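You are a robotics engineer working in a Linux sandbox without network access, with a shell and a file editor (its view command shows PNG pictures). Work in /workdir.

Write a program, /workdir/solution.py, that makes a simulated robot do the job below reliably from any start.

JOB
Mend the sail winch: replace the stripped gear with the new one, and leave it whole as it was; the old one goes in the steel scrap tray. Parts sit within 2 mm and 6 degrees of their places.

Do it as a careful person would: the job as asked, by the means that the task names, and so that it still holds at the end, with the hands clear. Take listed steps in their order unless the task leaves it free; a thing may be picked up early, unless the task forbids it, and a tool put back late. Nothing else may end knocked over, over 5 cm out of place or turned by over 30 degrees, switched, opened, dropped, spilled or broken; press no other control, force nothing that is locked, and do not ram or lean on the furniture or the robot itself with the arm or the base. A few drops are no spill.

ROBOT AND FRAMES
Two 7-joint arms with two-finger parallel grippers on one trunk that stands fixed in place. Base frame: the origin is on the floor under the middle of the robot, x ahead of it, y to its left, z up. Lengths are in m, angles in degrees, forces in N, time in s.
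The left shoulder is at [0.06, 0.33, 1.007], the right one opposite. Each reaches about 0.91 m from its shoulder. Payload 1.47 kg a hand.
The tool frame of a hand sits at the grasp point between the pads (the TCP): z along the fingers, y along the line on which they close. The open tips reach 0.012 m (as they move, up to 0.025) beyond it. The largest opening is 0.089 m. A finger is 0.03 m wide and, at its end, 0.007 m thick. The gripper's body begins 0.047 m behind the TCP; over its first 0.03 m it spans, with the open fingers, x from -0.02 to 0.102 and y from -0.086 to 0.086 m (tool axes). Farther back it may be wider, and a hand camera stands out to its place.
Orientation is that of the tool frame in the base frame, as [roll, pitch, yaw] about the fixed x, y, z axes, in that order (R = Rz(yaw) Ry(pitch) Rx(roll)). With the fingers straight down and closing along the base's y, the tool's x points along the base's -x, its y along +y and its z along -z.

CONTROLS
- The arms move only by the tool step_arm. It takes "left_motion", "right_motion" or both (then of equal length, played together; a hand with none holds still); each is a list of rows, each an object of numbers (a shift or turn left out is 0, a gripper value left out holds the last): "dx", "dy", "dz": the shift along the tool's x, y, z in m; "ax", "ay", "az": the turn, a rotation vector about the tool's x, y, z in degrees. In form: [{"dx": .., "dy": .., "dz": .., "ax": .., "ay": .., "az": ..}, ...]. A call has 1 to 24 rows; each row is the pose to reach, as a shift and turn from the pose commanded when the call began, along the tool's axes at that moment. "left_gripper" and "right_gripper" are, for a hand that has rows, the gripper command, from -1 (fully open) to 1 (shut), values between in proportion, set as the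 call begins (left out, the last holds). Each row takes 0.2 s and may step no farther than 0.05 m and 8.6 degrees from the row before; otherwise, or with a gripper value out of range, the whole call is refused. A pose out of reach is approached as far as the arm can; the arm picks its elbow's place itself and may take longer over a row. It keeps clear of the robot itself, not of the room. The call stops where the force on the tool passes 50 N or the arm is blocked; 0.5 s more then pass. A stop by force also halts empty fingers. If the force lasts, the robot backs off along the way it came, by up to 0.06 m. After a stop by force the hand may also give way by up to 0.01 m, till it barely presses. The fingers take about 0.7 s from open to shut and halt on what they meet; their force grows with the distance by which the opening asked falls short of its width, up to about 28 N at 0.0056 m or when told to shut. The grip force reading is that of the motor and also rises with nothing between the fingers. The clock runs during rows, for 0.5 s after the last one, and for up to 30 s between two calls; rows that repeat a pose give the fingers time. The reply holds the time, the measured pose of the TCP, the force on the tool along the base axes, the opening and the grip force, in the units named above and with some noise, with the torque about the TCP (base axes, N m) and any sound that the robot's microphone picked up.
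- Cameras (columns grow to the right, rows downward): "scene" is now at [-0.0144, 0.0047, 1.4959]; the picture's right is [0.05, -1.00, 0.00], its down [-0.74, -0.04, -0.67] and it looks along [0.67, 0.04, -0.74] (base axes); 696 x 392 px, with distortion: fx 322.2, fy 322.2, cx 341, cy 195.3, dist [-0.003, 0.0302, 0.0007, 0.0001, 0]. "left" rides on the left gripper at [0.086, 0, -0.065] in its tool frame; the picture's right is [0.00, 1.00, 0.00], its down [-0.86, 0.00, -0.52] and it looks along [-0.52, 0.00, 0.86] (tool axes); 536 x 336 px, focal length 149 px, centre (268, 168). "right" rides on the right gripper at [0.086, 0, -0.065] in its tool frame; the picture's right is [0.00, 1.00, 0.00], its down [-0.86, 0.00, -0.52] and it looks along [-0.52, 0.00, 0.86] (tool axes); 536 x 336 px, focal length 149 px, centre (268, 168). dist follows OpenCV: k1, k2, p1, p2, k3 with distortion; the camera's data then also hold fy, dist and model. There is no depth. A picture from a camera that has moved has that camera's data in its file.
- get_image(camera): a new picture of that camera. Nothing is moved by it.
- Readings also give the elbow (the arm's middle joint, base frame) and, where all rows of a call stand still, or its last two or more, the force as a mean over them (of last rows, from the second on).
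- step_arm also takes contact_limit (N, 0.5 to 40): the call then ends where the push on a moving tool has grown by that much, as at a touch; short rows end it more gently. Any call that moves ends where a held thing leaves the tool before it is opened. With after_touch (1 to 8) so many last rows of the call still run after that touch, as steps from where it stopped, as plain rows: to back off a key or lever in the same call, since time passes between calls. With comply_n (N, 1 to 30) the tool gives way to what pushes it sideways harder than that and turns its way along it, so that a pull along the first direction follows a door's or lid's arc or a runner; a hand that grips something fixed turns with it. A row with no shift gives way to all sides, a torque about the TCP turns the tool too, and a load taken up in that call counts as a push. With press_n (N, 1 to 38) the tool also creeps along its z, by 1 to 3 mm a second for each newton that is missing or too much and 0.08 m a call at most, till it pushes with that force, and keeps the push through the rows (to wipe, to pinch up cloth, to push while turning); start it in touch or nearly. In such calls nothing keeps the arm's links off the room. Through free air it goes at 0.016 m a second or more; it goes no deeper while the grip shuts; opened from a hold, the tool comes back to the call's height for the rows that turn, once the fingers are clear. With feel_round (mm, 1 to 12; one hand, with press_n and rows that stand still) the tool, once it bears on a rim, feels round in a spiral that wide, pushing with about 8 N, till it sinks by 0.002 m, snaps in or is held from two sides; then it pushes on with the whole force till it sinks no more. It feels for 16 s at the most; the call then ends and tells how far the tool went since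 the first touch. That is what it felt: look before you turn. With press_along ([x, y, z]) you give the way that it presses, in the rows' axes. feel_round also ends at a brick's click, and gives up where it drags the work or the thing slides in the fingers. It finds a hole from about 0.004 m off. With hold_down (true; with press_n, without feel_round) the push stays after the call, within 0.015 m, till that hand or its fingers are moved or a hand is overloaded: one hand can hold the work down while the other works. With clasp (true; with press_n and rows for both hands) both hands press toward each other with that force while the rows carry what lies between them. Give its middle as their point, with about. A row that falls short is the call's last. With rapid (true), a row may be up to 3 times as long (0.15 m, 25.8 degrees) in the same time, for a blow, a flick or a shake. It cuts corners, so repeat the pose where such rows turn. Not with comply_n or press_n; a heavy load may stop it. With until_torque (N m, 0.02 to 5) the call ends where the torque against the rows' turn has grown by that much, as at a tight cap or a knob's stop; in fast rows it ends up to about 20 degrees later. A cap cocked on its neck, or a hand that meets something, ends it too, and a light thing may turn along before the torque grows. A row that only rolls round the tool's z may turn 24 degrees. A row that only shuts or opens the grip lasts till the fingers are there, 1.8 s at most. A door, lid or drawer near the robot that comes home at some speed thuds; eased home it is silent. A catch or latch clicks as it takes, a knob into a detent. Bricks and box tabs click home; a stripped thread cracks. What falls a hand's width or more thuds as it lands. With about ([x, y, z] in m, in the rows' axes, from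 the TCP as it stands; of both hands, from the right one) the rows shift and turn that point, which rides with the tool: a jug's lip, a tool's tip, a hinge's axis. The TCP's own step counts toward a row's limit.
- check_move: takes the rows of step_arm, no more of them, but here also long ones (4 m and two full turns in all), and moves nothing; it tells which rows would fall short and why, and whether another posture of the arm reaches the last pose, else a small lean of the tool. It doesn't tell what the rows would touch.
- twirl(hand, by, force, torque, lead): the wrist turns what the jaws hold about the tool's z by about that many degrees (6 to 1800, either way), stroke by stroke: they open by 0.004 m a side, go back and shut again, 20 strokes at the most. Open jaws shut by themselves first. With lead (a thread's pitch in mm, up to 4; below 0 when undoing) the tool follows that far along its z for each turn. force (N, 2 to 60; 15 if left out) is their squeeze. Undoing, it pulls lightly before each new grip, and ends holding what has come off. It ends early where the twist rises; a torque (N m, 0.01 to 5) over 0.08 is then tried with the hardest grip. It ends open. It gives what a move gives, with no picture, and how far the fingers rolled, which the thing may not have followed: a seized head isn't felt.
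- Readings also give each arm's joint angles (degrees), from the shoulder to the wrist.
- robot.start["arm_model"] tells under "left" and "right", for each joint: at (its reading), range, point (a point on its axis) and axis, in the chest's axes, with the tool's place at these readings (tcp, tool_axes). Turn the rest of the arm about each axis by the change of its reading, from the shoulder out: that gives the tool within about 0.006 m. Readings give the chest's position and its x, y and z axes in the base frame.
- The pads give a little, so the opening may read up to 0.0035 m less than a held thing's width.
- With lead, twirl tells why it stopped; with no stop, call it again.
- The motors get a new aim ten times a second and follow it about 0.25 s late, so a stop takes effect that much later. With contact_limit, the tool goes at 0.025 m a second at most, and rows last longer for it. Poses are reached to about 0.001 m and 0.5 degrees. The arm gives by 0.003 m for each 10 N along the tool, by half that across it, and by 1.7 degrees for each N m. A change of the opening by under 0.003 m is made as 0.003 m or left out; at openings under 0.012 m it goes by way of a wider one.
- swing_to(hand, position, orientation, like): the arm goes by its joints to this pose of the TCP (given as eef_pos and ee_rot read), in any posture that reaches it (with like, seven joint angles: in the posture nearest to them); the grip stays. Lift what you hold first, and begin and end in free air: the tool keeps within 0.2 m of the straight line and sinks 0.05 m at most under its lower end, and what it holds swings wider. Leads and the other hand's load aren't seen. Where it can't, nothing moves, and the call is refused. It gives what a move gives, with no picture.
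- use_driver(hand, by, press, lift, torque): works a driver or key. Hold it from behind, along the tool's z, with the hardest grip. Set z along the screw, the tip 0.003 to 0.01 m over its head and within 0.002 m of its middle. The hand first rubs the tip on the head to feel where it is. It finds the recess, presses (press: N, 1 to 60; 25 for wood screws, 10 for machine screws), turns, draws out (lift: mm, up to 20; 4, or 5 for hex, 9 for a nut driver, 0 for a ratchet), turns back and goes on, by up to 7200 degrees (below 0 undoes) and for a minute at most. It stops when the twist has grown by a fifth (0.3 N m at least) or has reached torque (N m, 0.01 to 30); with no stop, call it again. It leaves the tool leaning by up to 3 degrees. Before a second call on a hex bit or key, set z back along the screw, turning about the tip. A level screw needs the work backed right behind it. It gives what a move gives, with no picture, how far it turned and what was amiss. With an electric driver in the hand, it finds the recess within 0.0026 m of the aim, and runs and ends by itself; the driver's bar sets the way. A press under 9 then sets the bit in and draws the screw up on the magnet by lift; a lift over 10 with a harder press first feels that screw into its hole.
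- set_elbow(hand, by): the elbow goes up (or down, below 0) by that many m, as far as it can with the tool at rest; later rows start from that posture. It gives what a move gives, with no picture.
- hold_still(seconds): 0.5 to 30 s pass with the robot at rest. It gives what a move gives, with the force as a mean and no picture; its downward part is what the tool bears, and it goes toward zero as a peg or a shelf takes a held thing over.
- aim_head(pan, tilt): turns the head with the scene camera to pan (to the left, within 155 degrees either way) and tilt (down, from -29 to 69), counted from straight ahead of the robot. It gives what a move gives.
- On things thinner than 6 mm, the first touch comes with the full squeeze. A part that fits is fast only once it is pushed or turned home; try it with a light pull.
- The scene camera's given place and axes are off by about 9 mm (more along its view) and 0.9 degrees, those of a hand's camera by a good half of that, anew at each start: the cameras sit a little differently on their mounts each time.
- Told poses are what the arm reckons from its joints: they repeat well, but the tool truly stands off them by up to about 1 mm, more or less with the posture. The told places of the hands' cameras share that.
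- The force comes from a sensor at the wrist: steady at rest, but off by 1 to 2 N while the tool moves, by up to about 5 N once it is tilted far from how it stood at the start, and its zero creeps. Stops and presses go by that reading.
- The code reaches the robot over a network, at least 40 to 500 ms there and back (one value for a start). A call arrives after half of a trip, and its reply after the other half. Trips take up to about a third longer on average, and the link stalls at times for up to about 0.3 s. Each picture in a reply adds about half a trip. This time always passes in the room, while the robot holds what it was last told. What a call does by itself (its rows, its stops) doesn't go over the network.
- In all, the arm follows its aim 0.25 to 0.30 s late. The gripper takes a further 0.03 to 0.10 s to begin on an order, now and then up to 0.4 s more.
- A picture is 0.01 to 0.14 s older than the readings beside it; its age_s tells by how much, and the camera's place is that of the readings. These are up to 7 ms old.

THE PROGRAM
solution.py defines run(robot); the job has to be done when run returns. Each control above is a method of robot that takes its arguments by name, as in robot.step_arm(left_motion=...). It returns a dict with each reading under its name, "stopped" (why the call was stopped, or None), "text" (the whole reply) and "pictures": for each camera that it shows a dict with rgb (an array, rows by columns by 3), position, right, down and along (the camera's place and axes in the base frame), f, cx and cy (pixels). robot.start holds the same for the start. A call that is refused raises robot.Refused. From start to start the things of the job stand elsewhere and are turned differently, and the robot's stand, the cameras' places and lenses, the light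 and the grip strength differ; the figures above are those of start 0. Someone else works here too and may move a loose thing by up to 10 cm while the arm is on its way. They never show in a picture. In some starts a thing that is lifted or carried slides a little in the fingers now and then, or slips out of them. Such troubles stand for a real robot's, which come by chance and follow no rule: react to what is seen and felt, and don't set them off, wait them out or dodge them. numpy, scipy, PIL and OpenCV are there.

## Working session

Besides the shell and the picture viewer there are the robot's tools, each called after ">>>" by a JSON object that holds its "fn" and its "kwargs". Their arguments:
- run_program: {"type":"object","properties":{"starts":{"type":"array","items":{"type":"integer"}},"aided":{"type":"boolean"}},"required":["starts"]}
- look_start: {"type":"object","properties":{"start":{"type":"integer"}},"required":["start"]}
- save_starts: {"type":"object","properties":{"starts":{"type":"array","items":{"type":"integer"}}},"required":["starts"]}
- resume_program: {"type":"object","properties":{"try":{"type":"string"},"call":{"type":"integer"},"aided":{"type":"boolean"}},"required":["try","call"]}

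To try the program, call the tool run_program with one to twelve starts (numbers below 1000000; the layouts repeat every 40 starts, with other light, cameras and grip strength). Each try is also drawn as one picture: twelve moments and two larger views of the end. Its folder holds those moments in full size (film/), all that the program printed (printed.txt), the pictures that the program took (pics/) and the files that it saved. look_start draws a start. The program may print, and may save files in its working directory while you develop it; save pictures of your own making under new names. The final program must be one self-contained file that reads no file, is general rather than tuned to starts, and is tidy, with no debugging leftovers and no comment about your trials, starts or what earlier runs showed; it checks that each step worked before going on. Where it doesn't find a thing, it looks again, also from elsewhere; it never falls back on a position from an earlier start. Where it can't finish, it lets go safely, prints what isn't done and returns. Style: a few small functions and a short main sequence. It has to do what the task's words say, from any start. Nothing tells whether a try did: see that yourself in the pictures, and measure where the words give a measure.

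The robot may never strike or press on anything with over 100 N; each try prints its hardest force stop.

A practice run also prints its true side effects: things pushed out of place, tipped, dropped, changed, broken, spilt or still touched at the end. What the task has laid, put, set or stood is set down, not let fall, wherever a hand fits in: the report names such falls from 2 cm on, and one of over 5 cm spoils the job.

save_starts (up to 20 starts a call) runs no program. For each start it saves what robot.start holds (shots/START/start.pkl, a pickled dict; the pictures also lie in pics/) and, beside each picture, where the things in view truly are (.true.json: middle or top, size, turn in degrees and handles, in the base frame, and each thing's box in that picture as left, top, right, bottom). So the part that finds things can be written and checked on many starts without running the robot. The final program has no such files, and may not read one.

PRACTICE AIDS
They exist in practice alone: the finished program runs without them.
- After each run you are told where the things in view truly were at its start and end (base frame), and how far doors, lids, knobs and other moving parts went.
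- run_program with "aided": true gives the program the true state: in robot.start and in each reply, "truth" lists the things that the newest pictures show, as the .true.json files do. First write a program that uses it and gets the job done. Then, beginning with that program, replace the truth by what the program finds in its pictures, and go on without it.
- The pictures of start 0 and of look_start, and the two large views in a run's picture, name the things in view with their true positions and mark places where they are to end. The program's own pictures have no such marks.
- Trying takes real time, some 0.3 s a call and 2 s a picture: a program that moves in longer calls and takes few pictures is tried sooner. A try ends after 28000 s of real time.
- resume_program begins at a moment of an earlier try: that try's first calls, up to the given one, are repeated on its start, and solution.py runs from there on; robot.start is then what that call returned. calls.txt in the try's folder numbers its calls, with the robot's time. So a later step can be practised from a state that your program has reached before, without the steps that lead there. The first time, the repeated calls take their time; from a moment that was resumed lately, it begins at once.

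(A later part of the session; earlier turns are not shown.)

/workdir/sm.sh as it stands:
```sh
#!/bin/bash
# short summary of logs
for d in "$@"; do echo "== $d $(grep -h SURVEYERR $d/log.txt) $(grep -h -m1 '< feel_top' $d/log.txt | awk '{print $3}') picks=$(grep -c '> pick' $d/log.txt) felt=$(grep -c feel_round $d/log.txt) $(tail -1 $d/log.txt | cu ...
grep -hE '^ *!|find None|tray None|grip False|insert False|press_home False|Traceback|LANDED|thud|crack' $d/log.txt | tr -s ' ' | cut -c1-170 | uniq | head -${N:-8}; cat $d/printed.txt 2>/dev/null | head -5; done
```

>>> {"fn": "run_program", "kwargs": {"starts": [59,60,61,62,63,65,66,68,69,70,71,72], "aided": true}}

```text
start 59: the program ran to its end; ended at 238 s after 179 calls; force stops 0; side effects: none; picture: runs/018_start59/film.png
truly, at the start (base frame, m): new gear middle [0.726, 0.204, 0.767], turned -70.0 degrees; gear cover middle [0.626, 0.3, 0.798], turned -45.0 degrees; winch drum middle [0.611, 0.315, 0.818], turned -45.0 degrees; steel scrap tray top [0.574, 0.218, 0.744], turned 77.0 degrees; crystal holder middle [0.444, 0.539, 0.761], turned -45.0 degrees; radio module middle [0.393, 0.583, 0.754], turned -45.0 degrees; battery hatch middle [0.335, 0.489, 0.751], turned -45.0 degrees; crystal block middle [0.444, 0.539, 0.748], turned -45.0 degrees; cream radio set middle [0.28, 0.711, 0.787], turned -45.0 degrees; leaflet middle [0.418, 0.849, 0.873], turned -45.0 degrees; steel scrap tray middle [0.574, 0.218, 0.75], turned 77.0 degrees; leaflet middle [0.795, 0.456, 0.873], turned -46.0 degrees
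truly, at the end (base frame, m): gear cover middle [0.626, 0.3, 0.798], turned -45.0 degrees; winch drum middle [0.611, 0.315, 0.818], turned -45.0 degrees; stripped gear middle [0.575, 0.218, 0.751], turned -105.0 degrees; steel scrap tray top [0.574, 0.218, 0.744], turned 77.0 degrees; steel scrap tray middle [0.574, 0.218, 0.75], turned 77.0 degrees; peg block middle [0.725, 0.204, 0.755], turned -70.0 degrees; leaflet middle [0.795, 0.456, 0.873], turned -46.0 degrees; door middle [0.475, -0.546, 0.999], turned to 0.0 degrees (shut 0.0, open 100.0); crystal holder middle [0.444, 0.539, 0.761], turned -45.0 degrees; crystal block middle [0.444, 0.539, 0.748], turned -45.0 degrees; battery hatch middle [0.335, 0.489, 0.751], turned -45.0 degrees; radio module middle [0.393, 0.583, 0.754], turned -45.0 degrees
truly, parts that move: door turns from 0 (shut) to 100 (open) degrees: 0 at the start, 0 to 0 on the way, 0 at the end

start 60: the program ran to its end; ended at 279 s after 180 calls; force stops 0; side effects: none; picture: runs/018_start60/film.png
truly, at the start (base frame, m): new gear middle [0.676, -0.22, 0.767], turned -73.0 degrees; gear cover middle [0.655, -0.03, 0.798], turned -90.0 degrees; winch drum middle [0.655, -0.009, 0.818], turned -90.0 degrees; steel scrap tray top [0.667, 0.089, 0.744], turned 171.0 degrees; peg block middle [0.676, -0.22, 0.755], turned -73.0 degrees
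truly, at the end (base frame, m): new gear middle [0.655, -0.027, 0.796], turned -73.0 degrees; gear cover middle [0.655, -0.03, 0.798], turned -90.0 degrees; winch drum middle [0.655, -0.009, 0.818], turned -89.0 degrees; stripped gear middle [0.669, 0.092, 0.751], turned 44.0 degrees; steel scrap tray top [0.667, 0.089, 0.744], turned 171.0 degrees; steel scrap tray middle [0.667, 0.089, 0.75], turned 171.0 degrees; peg block middle [0.675, -0.221, 0.755], turned -73.0 degrees; leaflet middle [0.872, -0.109, 0.873], turned -96.0 degrees; crystal holder middle [0.695, 0.267, 0.761], turned -90.0 degrees; crystal block middle [0.695, 0.267, 0.748], turned -90.0 degrees; battery hatch middle [0.582, 0.309, 0.751], turned -90.0 degrees; radio module middle [0.69, 0.335, 0.754], turned -90.0 degrees

start 61: the program ran to its end; ended at 280 s after 193 calls; force stops 0; side effects: none; picture: runs/018_start61/film.png
truly, at the start (base frame, m): new gear middle [0.65, -0.232, 0.767], turned -80.0 degrees; gear cover middle [0.655, -0.08, 0.798], turned -90.0 degrees; winch drum middle [0.655, -0.059, 0.818], turned -90.0 degrees; steel scrap tray top [0.562, -0.089, 0.744], turned -156.0 degrees; battery hatch middle [0.582, 0.259, 0.751], turned -90.0 degrees; steel scrap tray middle [0.562, -0.089, 0.75], turned -156.0 degrees
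truly, at the end (base frame, m): new gear middle [0.655, -0.077, 0.796], turned -79.0 degrees; gear cover middle [0.655, -0.08, 0.798], turned -90.0 degrees; winch drum middle [0.655, -0.059, 0.818], turned -90.0 degrees; stripped gear middle [0.561, -0.089, 0.751], turned 180.0 degrees; steel scrap tray top [0.562, -0.089, 0.744], turned -156.0 degrees; steel scrap tray middle [0.562, -0.089, 0.75], turned -156.0 degrees; peg block middle [0.649, -0.232, 0.755], turned -80.0 degrees; leaflet middle [0.862, -0.075, 0.873], turned -88.0 degrees; crystal holder middle [0.695, 0.217, 0.761], turned -90.0 degrees; crystal block middle [0.695, 0.217, 0.748], turned -90.0 degrees; battery hatch middle [0.582, 0.259, 0.751], turned -90.0 degrees; radio module middle [0.69, 0.285, 0.754], turned -90.0 degrees

start 62: the program ran to its end; ended at 363 s after 197 calls; force stops 0; side effects: none; picture: runs/018_start62/film.png
truly, at the start (base frame, m): new gear middle [0.627, -0.278, 0.767], turned -83.0 degrees; gear cover middle [0.655, -0.08, 0.798], turned -90.0 degrees; winch drum middle [0.655, -0.059, 0.818], turned -90.0 degrees; steel scrap tray top [0.675, 0.08, 0.744], turned -90.0 degrees; battery hatch middle [0.582, 0.259, 0.751], turned -90.0 degrees; crystal holder middle [0.695, 0.217, 0.761], turned -90.0 degrees; steel scrap tray middle [0.675, 0.08, 0.75], turned -90.0 degrees; crystal block middle [0.695, 0.217, 0.748], turned -90.0 degrees; radio module middle [0.69, 0.285, 0.754], turned -90.0 degrees
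truly, at the end (base frame, m): new gear middle [0.655, -0.077, 0.796], turned -81.0 degrees; gear cover middle [0.655, -0.08, 0.798], turned -90.0 degrees; winch drum middle [0.655, -0.059, 0.818], turned -89.0 degrees; stripped gear middle [0.677, 0.081, 0.751], turned 2.0 degrees; steel scrap tray top [0.675, 0.08, 0.744], turned -90.0 degrees; steel scrap tray middle [0.675, 0.08, 0.75], turned -90.0 degrees; leaflet middle [0.865, -0.025, 0.873], turned -100.0 degrees; peg block middle [0.615, -0.279, 0.755], turned -82.0 degrees; crystal holder middle [0.695, 0.217, 0.761], turned -90.0 degrees; crystal block middle [0.695, 0.217, 0.748], turned -90.0 degrees; battery hatch middle [0.582, 0.259, 0.751], turned -90.0 degrees; radio module middle [0.69, 0.285, 0.754], turned -90.0 degrees

start 63: the program ran to its end; ended at 257 s after 182 calls; force stops 0; side effects: none; picture: runs/018_start63/film.png
truly, at the start (base frame, m): new gear middle [0.625, -0.201, 0.767], turned -120.0 degrees; gear cover middle [0.705, -0.08, 0.798], turned -90.0 degrees; winch drum middle [0.705, -0.059, 0.818], turned -90.0 degrees; steel scrap tray top [0.725, 0.08, 0.744], turned -90.0 degrees; peg block middle [0.625, -0.201, 0.755], turned -120.0 degrees; battery hatch middle [0.632, 0.259, 0.751], turned -90.0 degrees; steel scrap tray middle [0.725, 0.08, 0.75], turned -90.0 degrees; crystal holder middle [0.745, 0.217, 0.761], turned -90.0 degrees; crystal block middle [0.745, 0.217, 0.748], turned -90.0 degrees; radio module middle [0.74, 0.285, 0.754], turned -90.0 degrees
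truly, at the end (base frame, m): new gear middle [0.705, -0.077, 0.796], turned -120.0 degrees; gear cover middle [0.705, -0.08, 0.798], turned -90.0 degrees; winch drum middle [0.705, -0.059, 0.818], turned -91.0 degrees; stripped gear middle [0.726, 0.081, 0.751], turned 15.0 degrees; steel scrap tray top [0.725, 0.08, 0.744], turned -90.0 degrees; peg block middle [0.624, -0.202, 0.755], turned -120.0 degrees; steel scrap tray middle [0.725, 0.08, 0.75], turned -90.0 degrees; leaflet middle [0.912, -0.175, 0.873], turned -81.0 degrees; crystal holder middle [0.745, 0.217, 0.761], turned -90.0 degrees; crystal block middle [0.745, 0.217, 0.748], turned -90.0 degrees; battery hatch middle [0.632, 0.259, 0.751], turned -90.0 degrees; radio module middle [0.74, 0.285, 0.754], turned -90.0 degrees

start 65: the program ran to its end; ended at 251 s after 182 calls; force stops 0; side effects: none; picture: runs/018_start65/film.png
truly, at the start (base frame, m): new gear middle [0.577, -0.214, 0.767], turned -94.0 degrees; gear cover middle [0.655, -0.03, 0.798], turned -90.0 degrees; winch drum middle [0.655, -0.009, 0.818], turned -90.0 degrees; steel scrap tray top [0.675, 0.13, 0.744], turned -90.0 degrees; peg block middle [0.577, -0.214, 0.755], turned -94.0 degrees; battery hatch middle [0.582, 0.309, 0.751], turned -90.0 degrees; steel scrap tray middle [0.675, 0.13, 0.75], turned -90.0 degrees; crystal holder middle [0.695, 0.267, 0.761], turned -90.0 degrees; crystal block middle [0.695, 0.267, 0.748], turned -90.0 degrees; radio module middle [0.69, 0.335, 0.754], turned -90.0 degrees
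truly, at the end (base frame, m): new gear middle [0.655, -0.027, 0.796], turned -94.0 degrees; gear cover middle [0.655, -0.03, 0.798], turned -90.0 degrees; winch drum middle [0.655, -0.009, 0.818], turned -90.0 degrees; stripped gear middle [0.677, 0.133, 0.751], turned 29.0 degrees; steel scrap tray top [0.675, 0.13, 0.744], turned -90.0 degrees; steel scrap tray middle [0.675, 0.13, 0.75], turned -90.0 degrees; peg block middle [0.577, -0.214, 0.755], turned -94.0 degrees; leaflet middle [0.895, -0.122, 0.873], turned -90.0 degrees; crystal holder middle [0.695, 0.267, 0.761], turned -90.0 degrees; crystal block middle [0.695, 0.267, 0.748], turned -90.0 degrees; battery hatch middle [0.582, 0.309, 0.751], turned -90.0 degrees; radio module middle [0.69, 0.335, 0.754], turned -90.0 degrees

start 66: the program ran to its end; ended at 263 s after 186 calls; force stops 0; side effects: none; picture: runs/018_start66/film.png
truly, at the start (base frame, m): new gear middle [0.701, -0.411, 0.767], turned -66.0 degrees; gear cover middle [0.705, -0.23, 0.798], turned -90.0 degrees; winch drum middle [0.705, -0.209, 0.818], turned -90.0 degrees; steel scrap tray top [0.725, -0.07, 0.744], turned -90.0 degrees; battery hatch middle [0.632, 0.109, 0.751], turned -90.0 degrees; steel scrap tray middle [0.725, -0.07, 0.75], turned -90.0 degrees; crystal holder middle [0.745, 0.067, 0.761], turned -90.0 degrees; peg block middle [0.701, -0.411, 0.755], turned -66.0 degrees; crystal block middle [0.745, 0.067, 0.748], turned -90.0 degrees; radio module middle [0.74, 0.135, 0.754], turned -90.0 degrees
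truly, at the end (base frame, m): new gear middle [0.705, -0.227, 0.796], turned -67.0 degrees; gear cover middle [0.705, -0.23, 0.798], turned -90.0 degrees; winch drum middle [0.705, -0.209, 0.818], turned -90.0 degrees; stripped gear middle [0.725, -0.07, 0.751], turned -60.0 degrees; steel scrap tray top [0.725, -0.07, 0.744], turned -90.0 degrees; steel scrap tray middle [0.725, -0.07, 0.75], turned -90.0 degrees; peg block middle [0.699, -0.411, 0.755], turned -66.0 degrees; leaflet middle [0.913, -0.318, 0.873], turned -98.0 degrees; crystal holder middle [0.745, 0.067, 0.761], turned -90.0 degrees; crystal block middle [0.745, 0.067, 0.748], turned -90.0 degrees; battery hatch middle [0.632, 0.109, 0.751], turned -90.0 degrees; radio module middle [0.74, 0.135, 0.754], turned -90.0 degrees

start 68: the program ran to its end; ended at 260 s after 177 calls; force stops 0; side effects: none; picture: runs/018_start68/film.png
truly, at the start (base frame, m): new gear middle [0.653, -0.237, 0.767], turned -61.0 degrees; gear cover middle [0.705, -0.08, 0.798], turned -90.0 degrees; winch drum middle [0.705, -0.059, 0.818], turned -90.0 degrees; steel scrap tray top [0.61, -0.065, 0.744], turned 60.0 degrees; battery hatch middle [0.632, 0.259, 0.751], turned -90.0 degrees; peg block middle [0.653, -0.237, 0.755], turned -61.0 degrees; steel scrap tray middle [0.61, -0.065, 0.75], turned 60.0 degrees; crystal holder middle [0.745, 0.217, 0.761], turned -90.0 degrees; crystal block middle [0.745, 0.217, 0.748], turned -90.0 degrees; radio module middle [0.74, 0.285, 0.754], turned -90.0 degrees
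truly, at the end (base frame, m): new gear middle [0.705, -0.077, 0.796], turned -62.0 degrees; gear cover middle [0.705, -0.08, 0.798], turned -90.0 degrees; winch drum middle [0.705, -0.059, 0.818], turned -90.0 degrees; stripped gear middle [0.61, -0.063, 0.751], turned -90.0 degrees; steel scrap tray top [0.61, -0.065, 0.744], turned 60.0 degrees; steel scrap tray middle [0.61, -0.065, 0.75], turned 60.0 degrees; peg block middle [0.652, -0.237, 0.755], turned -61.0 degrees; leaflet middle [0.899, -0.049, 0.873], turned -86.0 degrees; crystal holder middle [0.745, 0.217, 0.761], turned -90.0 degrees; crystal block middle [0.745, 0.217, 0.748], turned -90.0 degrees; battery hatch middle [0.632, 0.259, 0.751], turned -90.0 degrees; radio module middle [0.74, 0.285, 0.754], turned -90.0 degrees

start 69: the program ran to its end; ended at 273 s after 188 calls; force stops 0; side effects: none; picture: runs/018_start69/film.png
truly, at the start (base frame, m): new gear middle [0.685, -0.204, 0.767], turned -56.0 degrees; gear cover middle [0.655, -0.03, 0.798], turned -90.0 degrees; winch drum middle [0.655, -0.009, 0.818], turned -90.0 degrees; steel scrap tray top [0.675, 0.13, 0.744], turned -90.0 degrees; battery hatch middle [0.582, 0.309, 0.751], turned -90.0 degrees; steel scrap tray middle [0.675, 0.13, 0.75], turned -90.0 degrees; crystal holder middle [0.695, 0.267, 0.761], turned -90.0 degrees; peg block middle [0.685, -0.204, 0.755], turned -56.0 degrees; crystal block middle [0.695, 0.267, 0.748], turned -90.0 degrees; radio module middle [0.69, 0.335, 0.754], turned -90.0 degrees
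truly, at the end (base frame, m): new gear middle [0.655, -0.027, 0.796], turned -56.0 degrees; gear cover middle [0.655, -0.03, 0.798], turned -90.0 degrees; winch drum middle [0.655, -0.009, 0.818], turned -90.0 degrees; stripped gear middle [0.676, 0.133, 0.751], turned 30.0 degrees; steel scrap tray top [0.675, 0.13, 0.744], turned -90.0 degrees; steel scrap tray middle [0.675, 0.13, 0.75], turned -90.0 degrees; peg block middle [0.683, -0.204, 0.755], turned -56.0 degrees; leaflet middle [0.872, -0.07, 0.873], turned -90.0 degrees; crystal holder middle [0.695, 0.267, 0.761], turned -90.0 degrees; crystal block middle [0.695, 0.267, 0.748], turned -90.0 degrees; battery hatch middle [0.582, 0.309, 0.751], turned -90.0 degrees; radio module middle [0.69, 0.335, 0.754], turned -90.0 degrees

start 70: the program ran to its end; ended at 192 s after 131 calls; force stops 0; side effects: none; picture: runs/018_start70/film.png
truly, at the start (base frame, m): new gear middle [0.571, -0.102, 0.767], turned -92.0 degrees; gear cover middle [0.655, -0.08, 0.798], turned -90.0 degrees; winch drum middle [0.655, -0.059, 0.818], turned -90.0 degrees; steel scrap tray top [0.675, 0.08, 0.744], turned -90.0 degrees; peg block middle [0.571, -0.102, 0.755], turned -92.0 degrees; battery hatch middle [0.582, 0.259, 0.751], turned -90.0 degrees
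truly, at the end (base frame, m): new gear middle [0.607, -0.103, 0.748], turned 154.0 degrees; gear cover middle [0.58, -0.198, 0.752], turned -90.0 degrees; winch drum middle [0.559, 0.014, 0.747], turned -90.0 degrees; stripped gear middle [0.675, 0.081, 0.751], turned 0.0 degrees; steel scrap tray top [0.675, 0.08, 0.744], turned -90.0 degrees; peg block middle [0.571, -0.103, 0.755], turned -92.0 degrees; steel scrap tray middle [0.675, 0.08, 0.75], turned -90.0 degrees; leaflet middle [0.874, -0.153, 0.873], turned -83.0 degrees; crystal holder middle [0.695, 0.217, 0.761], turned -90.0 degrees; crystal block middle [0.695, 0.217, 0.748], turned -90.0 degrees; battery hatch middle [0.582, 0.259, 0.751], turned -90.0 degrees
Stopped: the new gear cannot be gripped. Not done: fit the new gear, refit the cover, refit the drum, check the tray.

start 71: the program ran to its end; ended at 284 s after 197 calls; force stops 0; side effects: none; picture: runs/018_start71/film.png
truly, at the start (base frame, m): new gear middle [0.715, 0.127, 0.767], turned -52.0 degrees; gear cover middle [0.626, 0.301, 0.798], turned -45.0 degrees; winch drum middle [0.611, 0.315, 0.818], turned -45.0 degrees; steel scrap tray top [0.593, 0.202, 0.744], turned 104.0 degrees; crystal holder middle [0.444, 0.539, 0.761], turned -45.0 degrees; crystal block middle [0.444, 0.539, 0.748], turned -45.0 degrees; battery hatch middle [0.334, 0.489, 0.751], turned -45.0 degrees; radio module middle [0.392, 0.583, 0.754], turned -45.0 degrees; leaflet middle [0.722, 0.486, 0.873], turned -44.0 degrees; steel scrap tray middle [0.593, 0.202, 0.75], turned 104.0 degrees; cream radio set middle [0.28, 0.711, 0.787], turned -45.0 degrees; peg block middle [0.715, 0.127, 0.755], turned -52.0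 degrees
truly, at the end (base frame, m): gear cover middle [0.626, 0.301, 0.798], turned -45.0 degrees; winch drum middle [0.611, 0.315, 0.818], turned -45.0 degrees; stripped gear middle [0.594, 0.203, 0.751], turned -90.0 degrees; steel scrap tray top [0.593, 0.202, 0.744], turned 104.0 degrees; steel scrap tray middle [0.593, 0.202, 0.75], turned 104.0 degrees; leaflet middle [0.722, 0.486, 0.873], turned -44.0 degrees; peg block middle [0.714, 0.127, 0.755], turned -52.0 degrees; door middle [0.475, -0.546, 0.999], turned to 0.0 degrees (shut 0.0, open 100.0); crystal holder middle [0.444, 0.539, 0.761], turned -45.0 degrees; crystal block middle [0.444, 0.539, 0.748], turned -45.0 degrees; battery hatch middle [0.334, 0.489, 0.751], turned -45.0 degrees; radio module middle [0.392, 0.583, 0.754], turned -45.0 degrees
truly, parts that move: door turns from 0 (shut) to 100 (open) degrees: 0 at the start, 0 to 0 on the way, 0 at the end

start 72: the program ran to its end; ended at 278 s after 184 calls; force stops 0; side effects: none; picture: runs/018_start72/film.png
truly, at the start (base frame, m): new gear middle [0.6, -0.264, 0.767], turned -62.0 degrees; gear cover middle [0.655, -0.13, 0.798], turned -90.0 degrees; winch drum middle [0.655, -0.109, 0.818], turned -90.0 degrees; steel scrap tray top [0.675, 0.03, 0.744], turned -90.0 degrees; peg block middle [0.6, -0.264, 0.755], turned -62.0 degrees; battery hatch middle [0.582, 0.209, 0.751], turned -90.0 degrees; steel scrap tray middle [0.675, 0.03, 0.75], turned -90.0 degrees
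truly, at the end (base frame, m): new gear middle [0.655, -0.127, 0.796], turned -74.0 degrees; gear cover middle [0.655, -0.13, 0.798], turned -90.0 degrees; winch drum middle [0.655, -0.109, 0.818], turned -90.0 degrees; stripped gear middle [0.676, 0.032, 0.751], turned -42.0 degrees; steel scrap tray top [0.675, 0.03, 0.744], turned -90.0 degrees; peg block middle [0.6, -0.264, 0.755], turned -62.0 degrees; steel scrap tray middle [0.675, 0.03, 0.75], turned -90.0 degrees; leaflet middle [0.857, -0.191, 0.873], turned -81.0 degrees; crystal holder middle [0.695, 0.167, 0.761], turned -90.0 degrees; crystal block middle [0.695, 0.167, 0.748], turned -90.0 degrees; battery hatch middle [0.582, 0.209, 0.751], turned -90.0 degrees; radio module middle [0.69, 0.235, 0.754], turned -90.0 degrees
```

```bash
cd /workdir && ./sm.sh runs/018_*
```

```text
== runs/018_start59 SURVEYERR [-0.2 -0.  -0.1] -0.36 0.0145 picks=3 felt=1 END t=238 
 < to_tray None t=119 p=[-21.8 93. 66.4] h=-60.1 l=-0.1 w=0.0327 F=[0.1 0.2 0. ]
== runs/018_start60 SURVEYERR [ 0.7 -0.1  0.1] -0.24 0.0061 picks=3 felt=1 END t=279 
 < to_tray None t=137 p=[117.8 -10.8 67.2] h=134.8 l=-5.8 w=0.0326 F=[ 0. -0.3 0.1]
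== runs/018_start61 SURVEYERR [-0.6 -0.2  0.8] -0.03 0.0030 picks=3 felt=1 END t=280 
 < to_tray None t=131 p=[-9.6 94.1 65.6] h=-89.9 l=0.0 w=0.0329 F=[-0.1 -0.2 -0.1]
 < find None 
== runs/018_start62 SURVEYERR [-0.6 -0.5 -0.3] 0.03 -0.0005 picks=3 felt=1 END t=363 
 < to_tray None t=162 p=[161.8 -16.3 66.2] h=89.9 l=-8.1 w=0.0329 F=[ 0.6 -0.2 -0.1]
 < find None 
== runs/018_start63 SURVEYERR [-0.4  0.5 -0.3] 0.07 0.0030 picks=3 felt=2 END t=257 
 < to_tray None t=124 p=[160.7 -11.8 66.9] h=105.3 l=-18.0 w=0.0329 F=[-0.8 0.4 -0.9]
== runs/018_start65 SURVEYERR [ 0.  -0.2 -0.4] -0.03 -0.0013 picks=3 felt=2 END t=251 
 < to_tray None t=121 p=[159.4 -14.4 65.9] h=119.9 l=-14.1 w=0.0328 F=[ 0.3 -0.3 0. ]
== runs/018_start66 SURVEYERR [-0.4  0.4 -0.3] -0.13 0.0020 picks=3 felt=0 END t=263 
 < to_tray None t=134 p=[159.7 -20.6 67.7] h=30.1 l=0.2 w=0.0328 F=[-0.2 -0.2 0. ]
== runs/018_start68 SURVEYERR [-0.5  0.9 -0.6] -0.17 0.0031 picks=3 felt=2 END t=260 
 < to_tray None t=124 p=[16.7 94.3 66.7] h=-0.1 l=0.1 w=0.0328 F=[0.2 0.2 0.1]
== runs/018_start69 SURVEYERR [ 0.6  0.7 -0.8] 0.05 -0.0012 picks=3 felt=0 END t=273 
 < to_tray None t=136 p=[157.7 -15.1 66. ] h=120.3 l=-13.8 w=0.0326 F=[-0.5 0.3 -0.5]
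 < find None 
== runs/018_start70 SURVEYERR [ 0.1 -0.4 -0.5] 0.22 -0.0088 picks=2 felt=0 END t=192 
 < to_tray None t=125 p=[159.7 -16.2 67. ] h=90.0 l=-8.1 w=0.0329 F=[0. 0. 0.]
 . {} heard: thud stopped in row 4 (right hand): the held thing left the tool; the commanded pose is now the measured one t=143 p=[-11.3 47.3 125.2] h=33.2 l=-0.0 w=0.000
 ! insert Dropped('a part slipped out of the fingers') t=143 p=[-11.3 47.3 125.2] h=33.2 l=-0.0 w=0.0000 F=[-0.1 -0.1 0. ]
 LANDED new gear 17 ([-23.0, 48.0, 9.0], 'tilt', 40, 'yaw', -116)
 < find None 
 ! pick Trouble('the new gear cannot be gripped') t=188 p=[-25.6 93.2 125.4] h=-0.2 l=0.1 w=0.0423 F=[-0.2 0. -0.2]
! fit Trouble('the new gear cannot be gripped') t=188 p=[-25.6 93.2 125.4] h=-0.2 l=0.1 w=0.0423 F=[-0.2 0. -0.2]
Stopped: the new gear cannot be gripped. Not done: fit the new gear, refit the cover, refit the drum, check the tray.
== runs/018_start71 SURVEYERR [-0.4  0.5  0.1] -0.04 0.0017 picks=3 felt=2 END t=284 
 < to_tray None t=128 p=[-45.9 91.3 66.6] h=-44.7 l=0.1 w=0.0328 F=[-0.4 0.8 0. ]
 < find None 
== runs/018_start72 SURVEYERR [ 0.8  0.2 -0.6] 0.05 -0.0056 picks=3 felt=3 END t=278 
 < to_tray None t=135 p=[160.8 -20.1 65.4] h=30.0 l=-0.1 w=0.0323 F=[-0.1 0. -0.6]
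 < find None 
```

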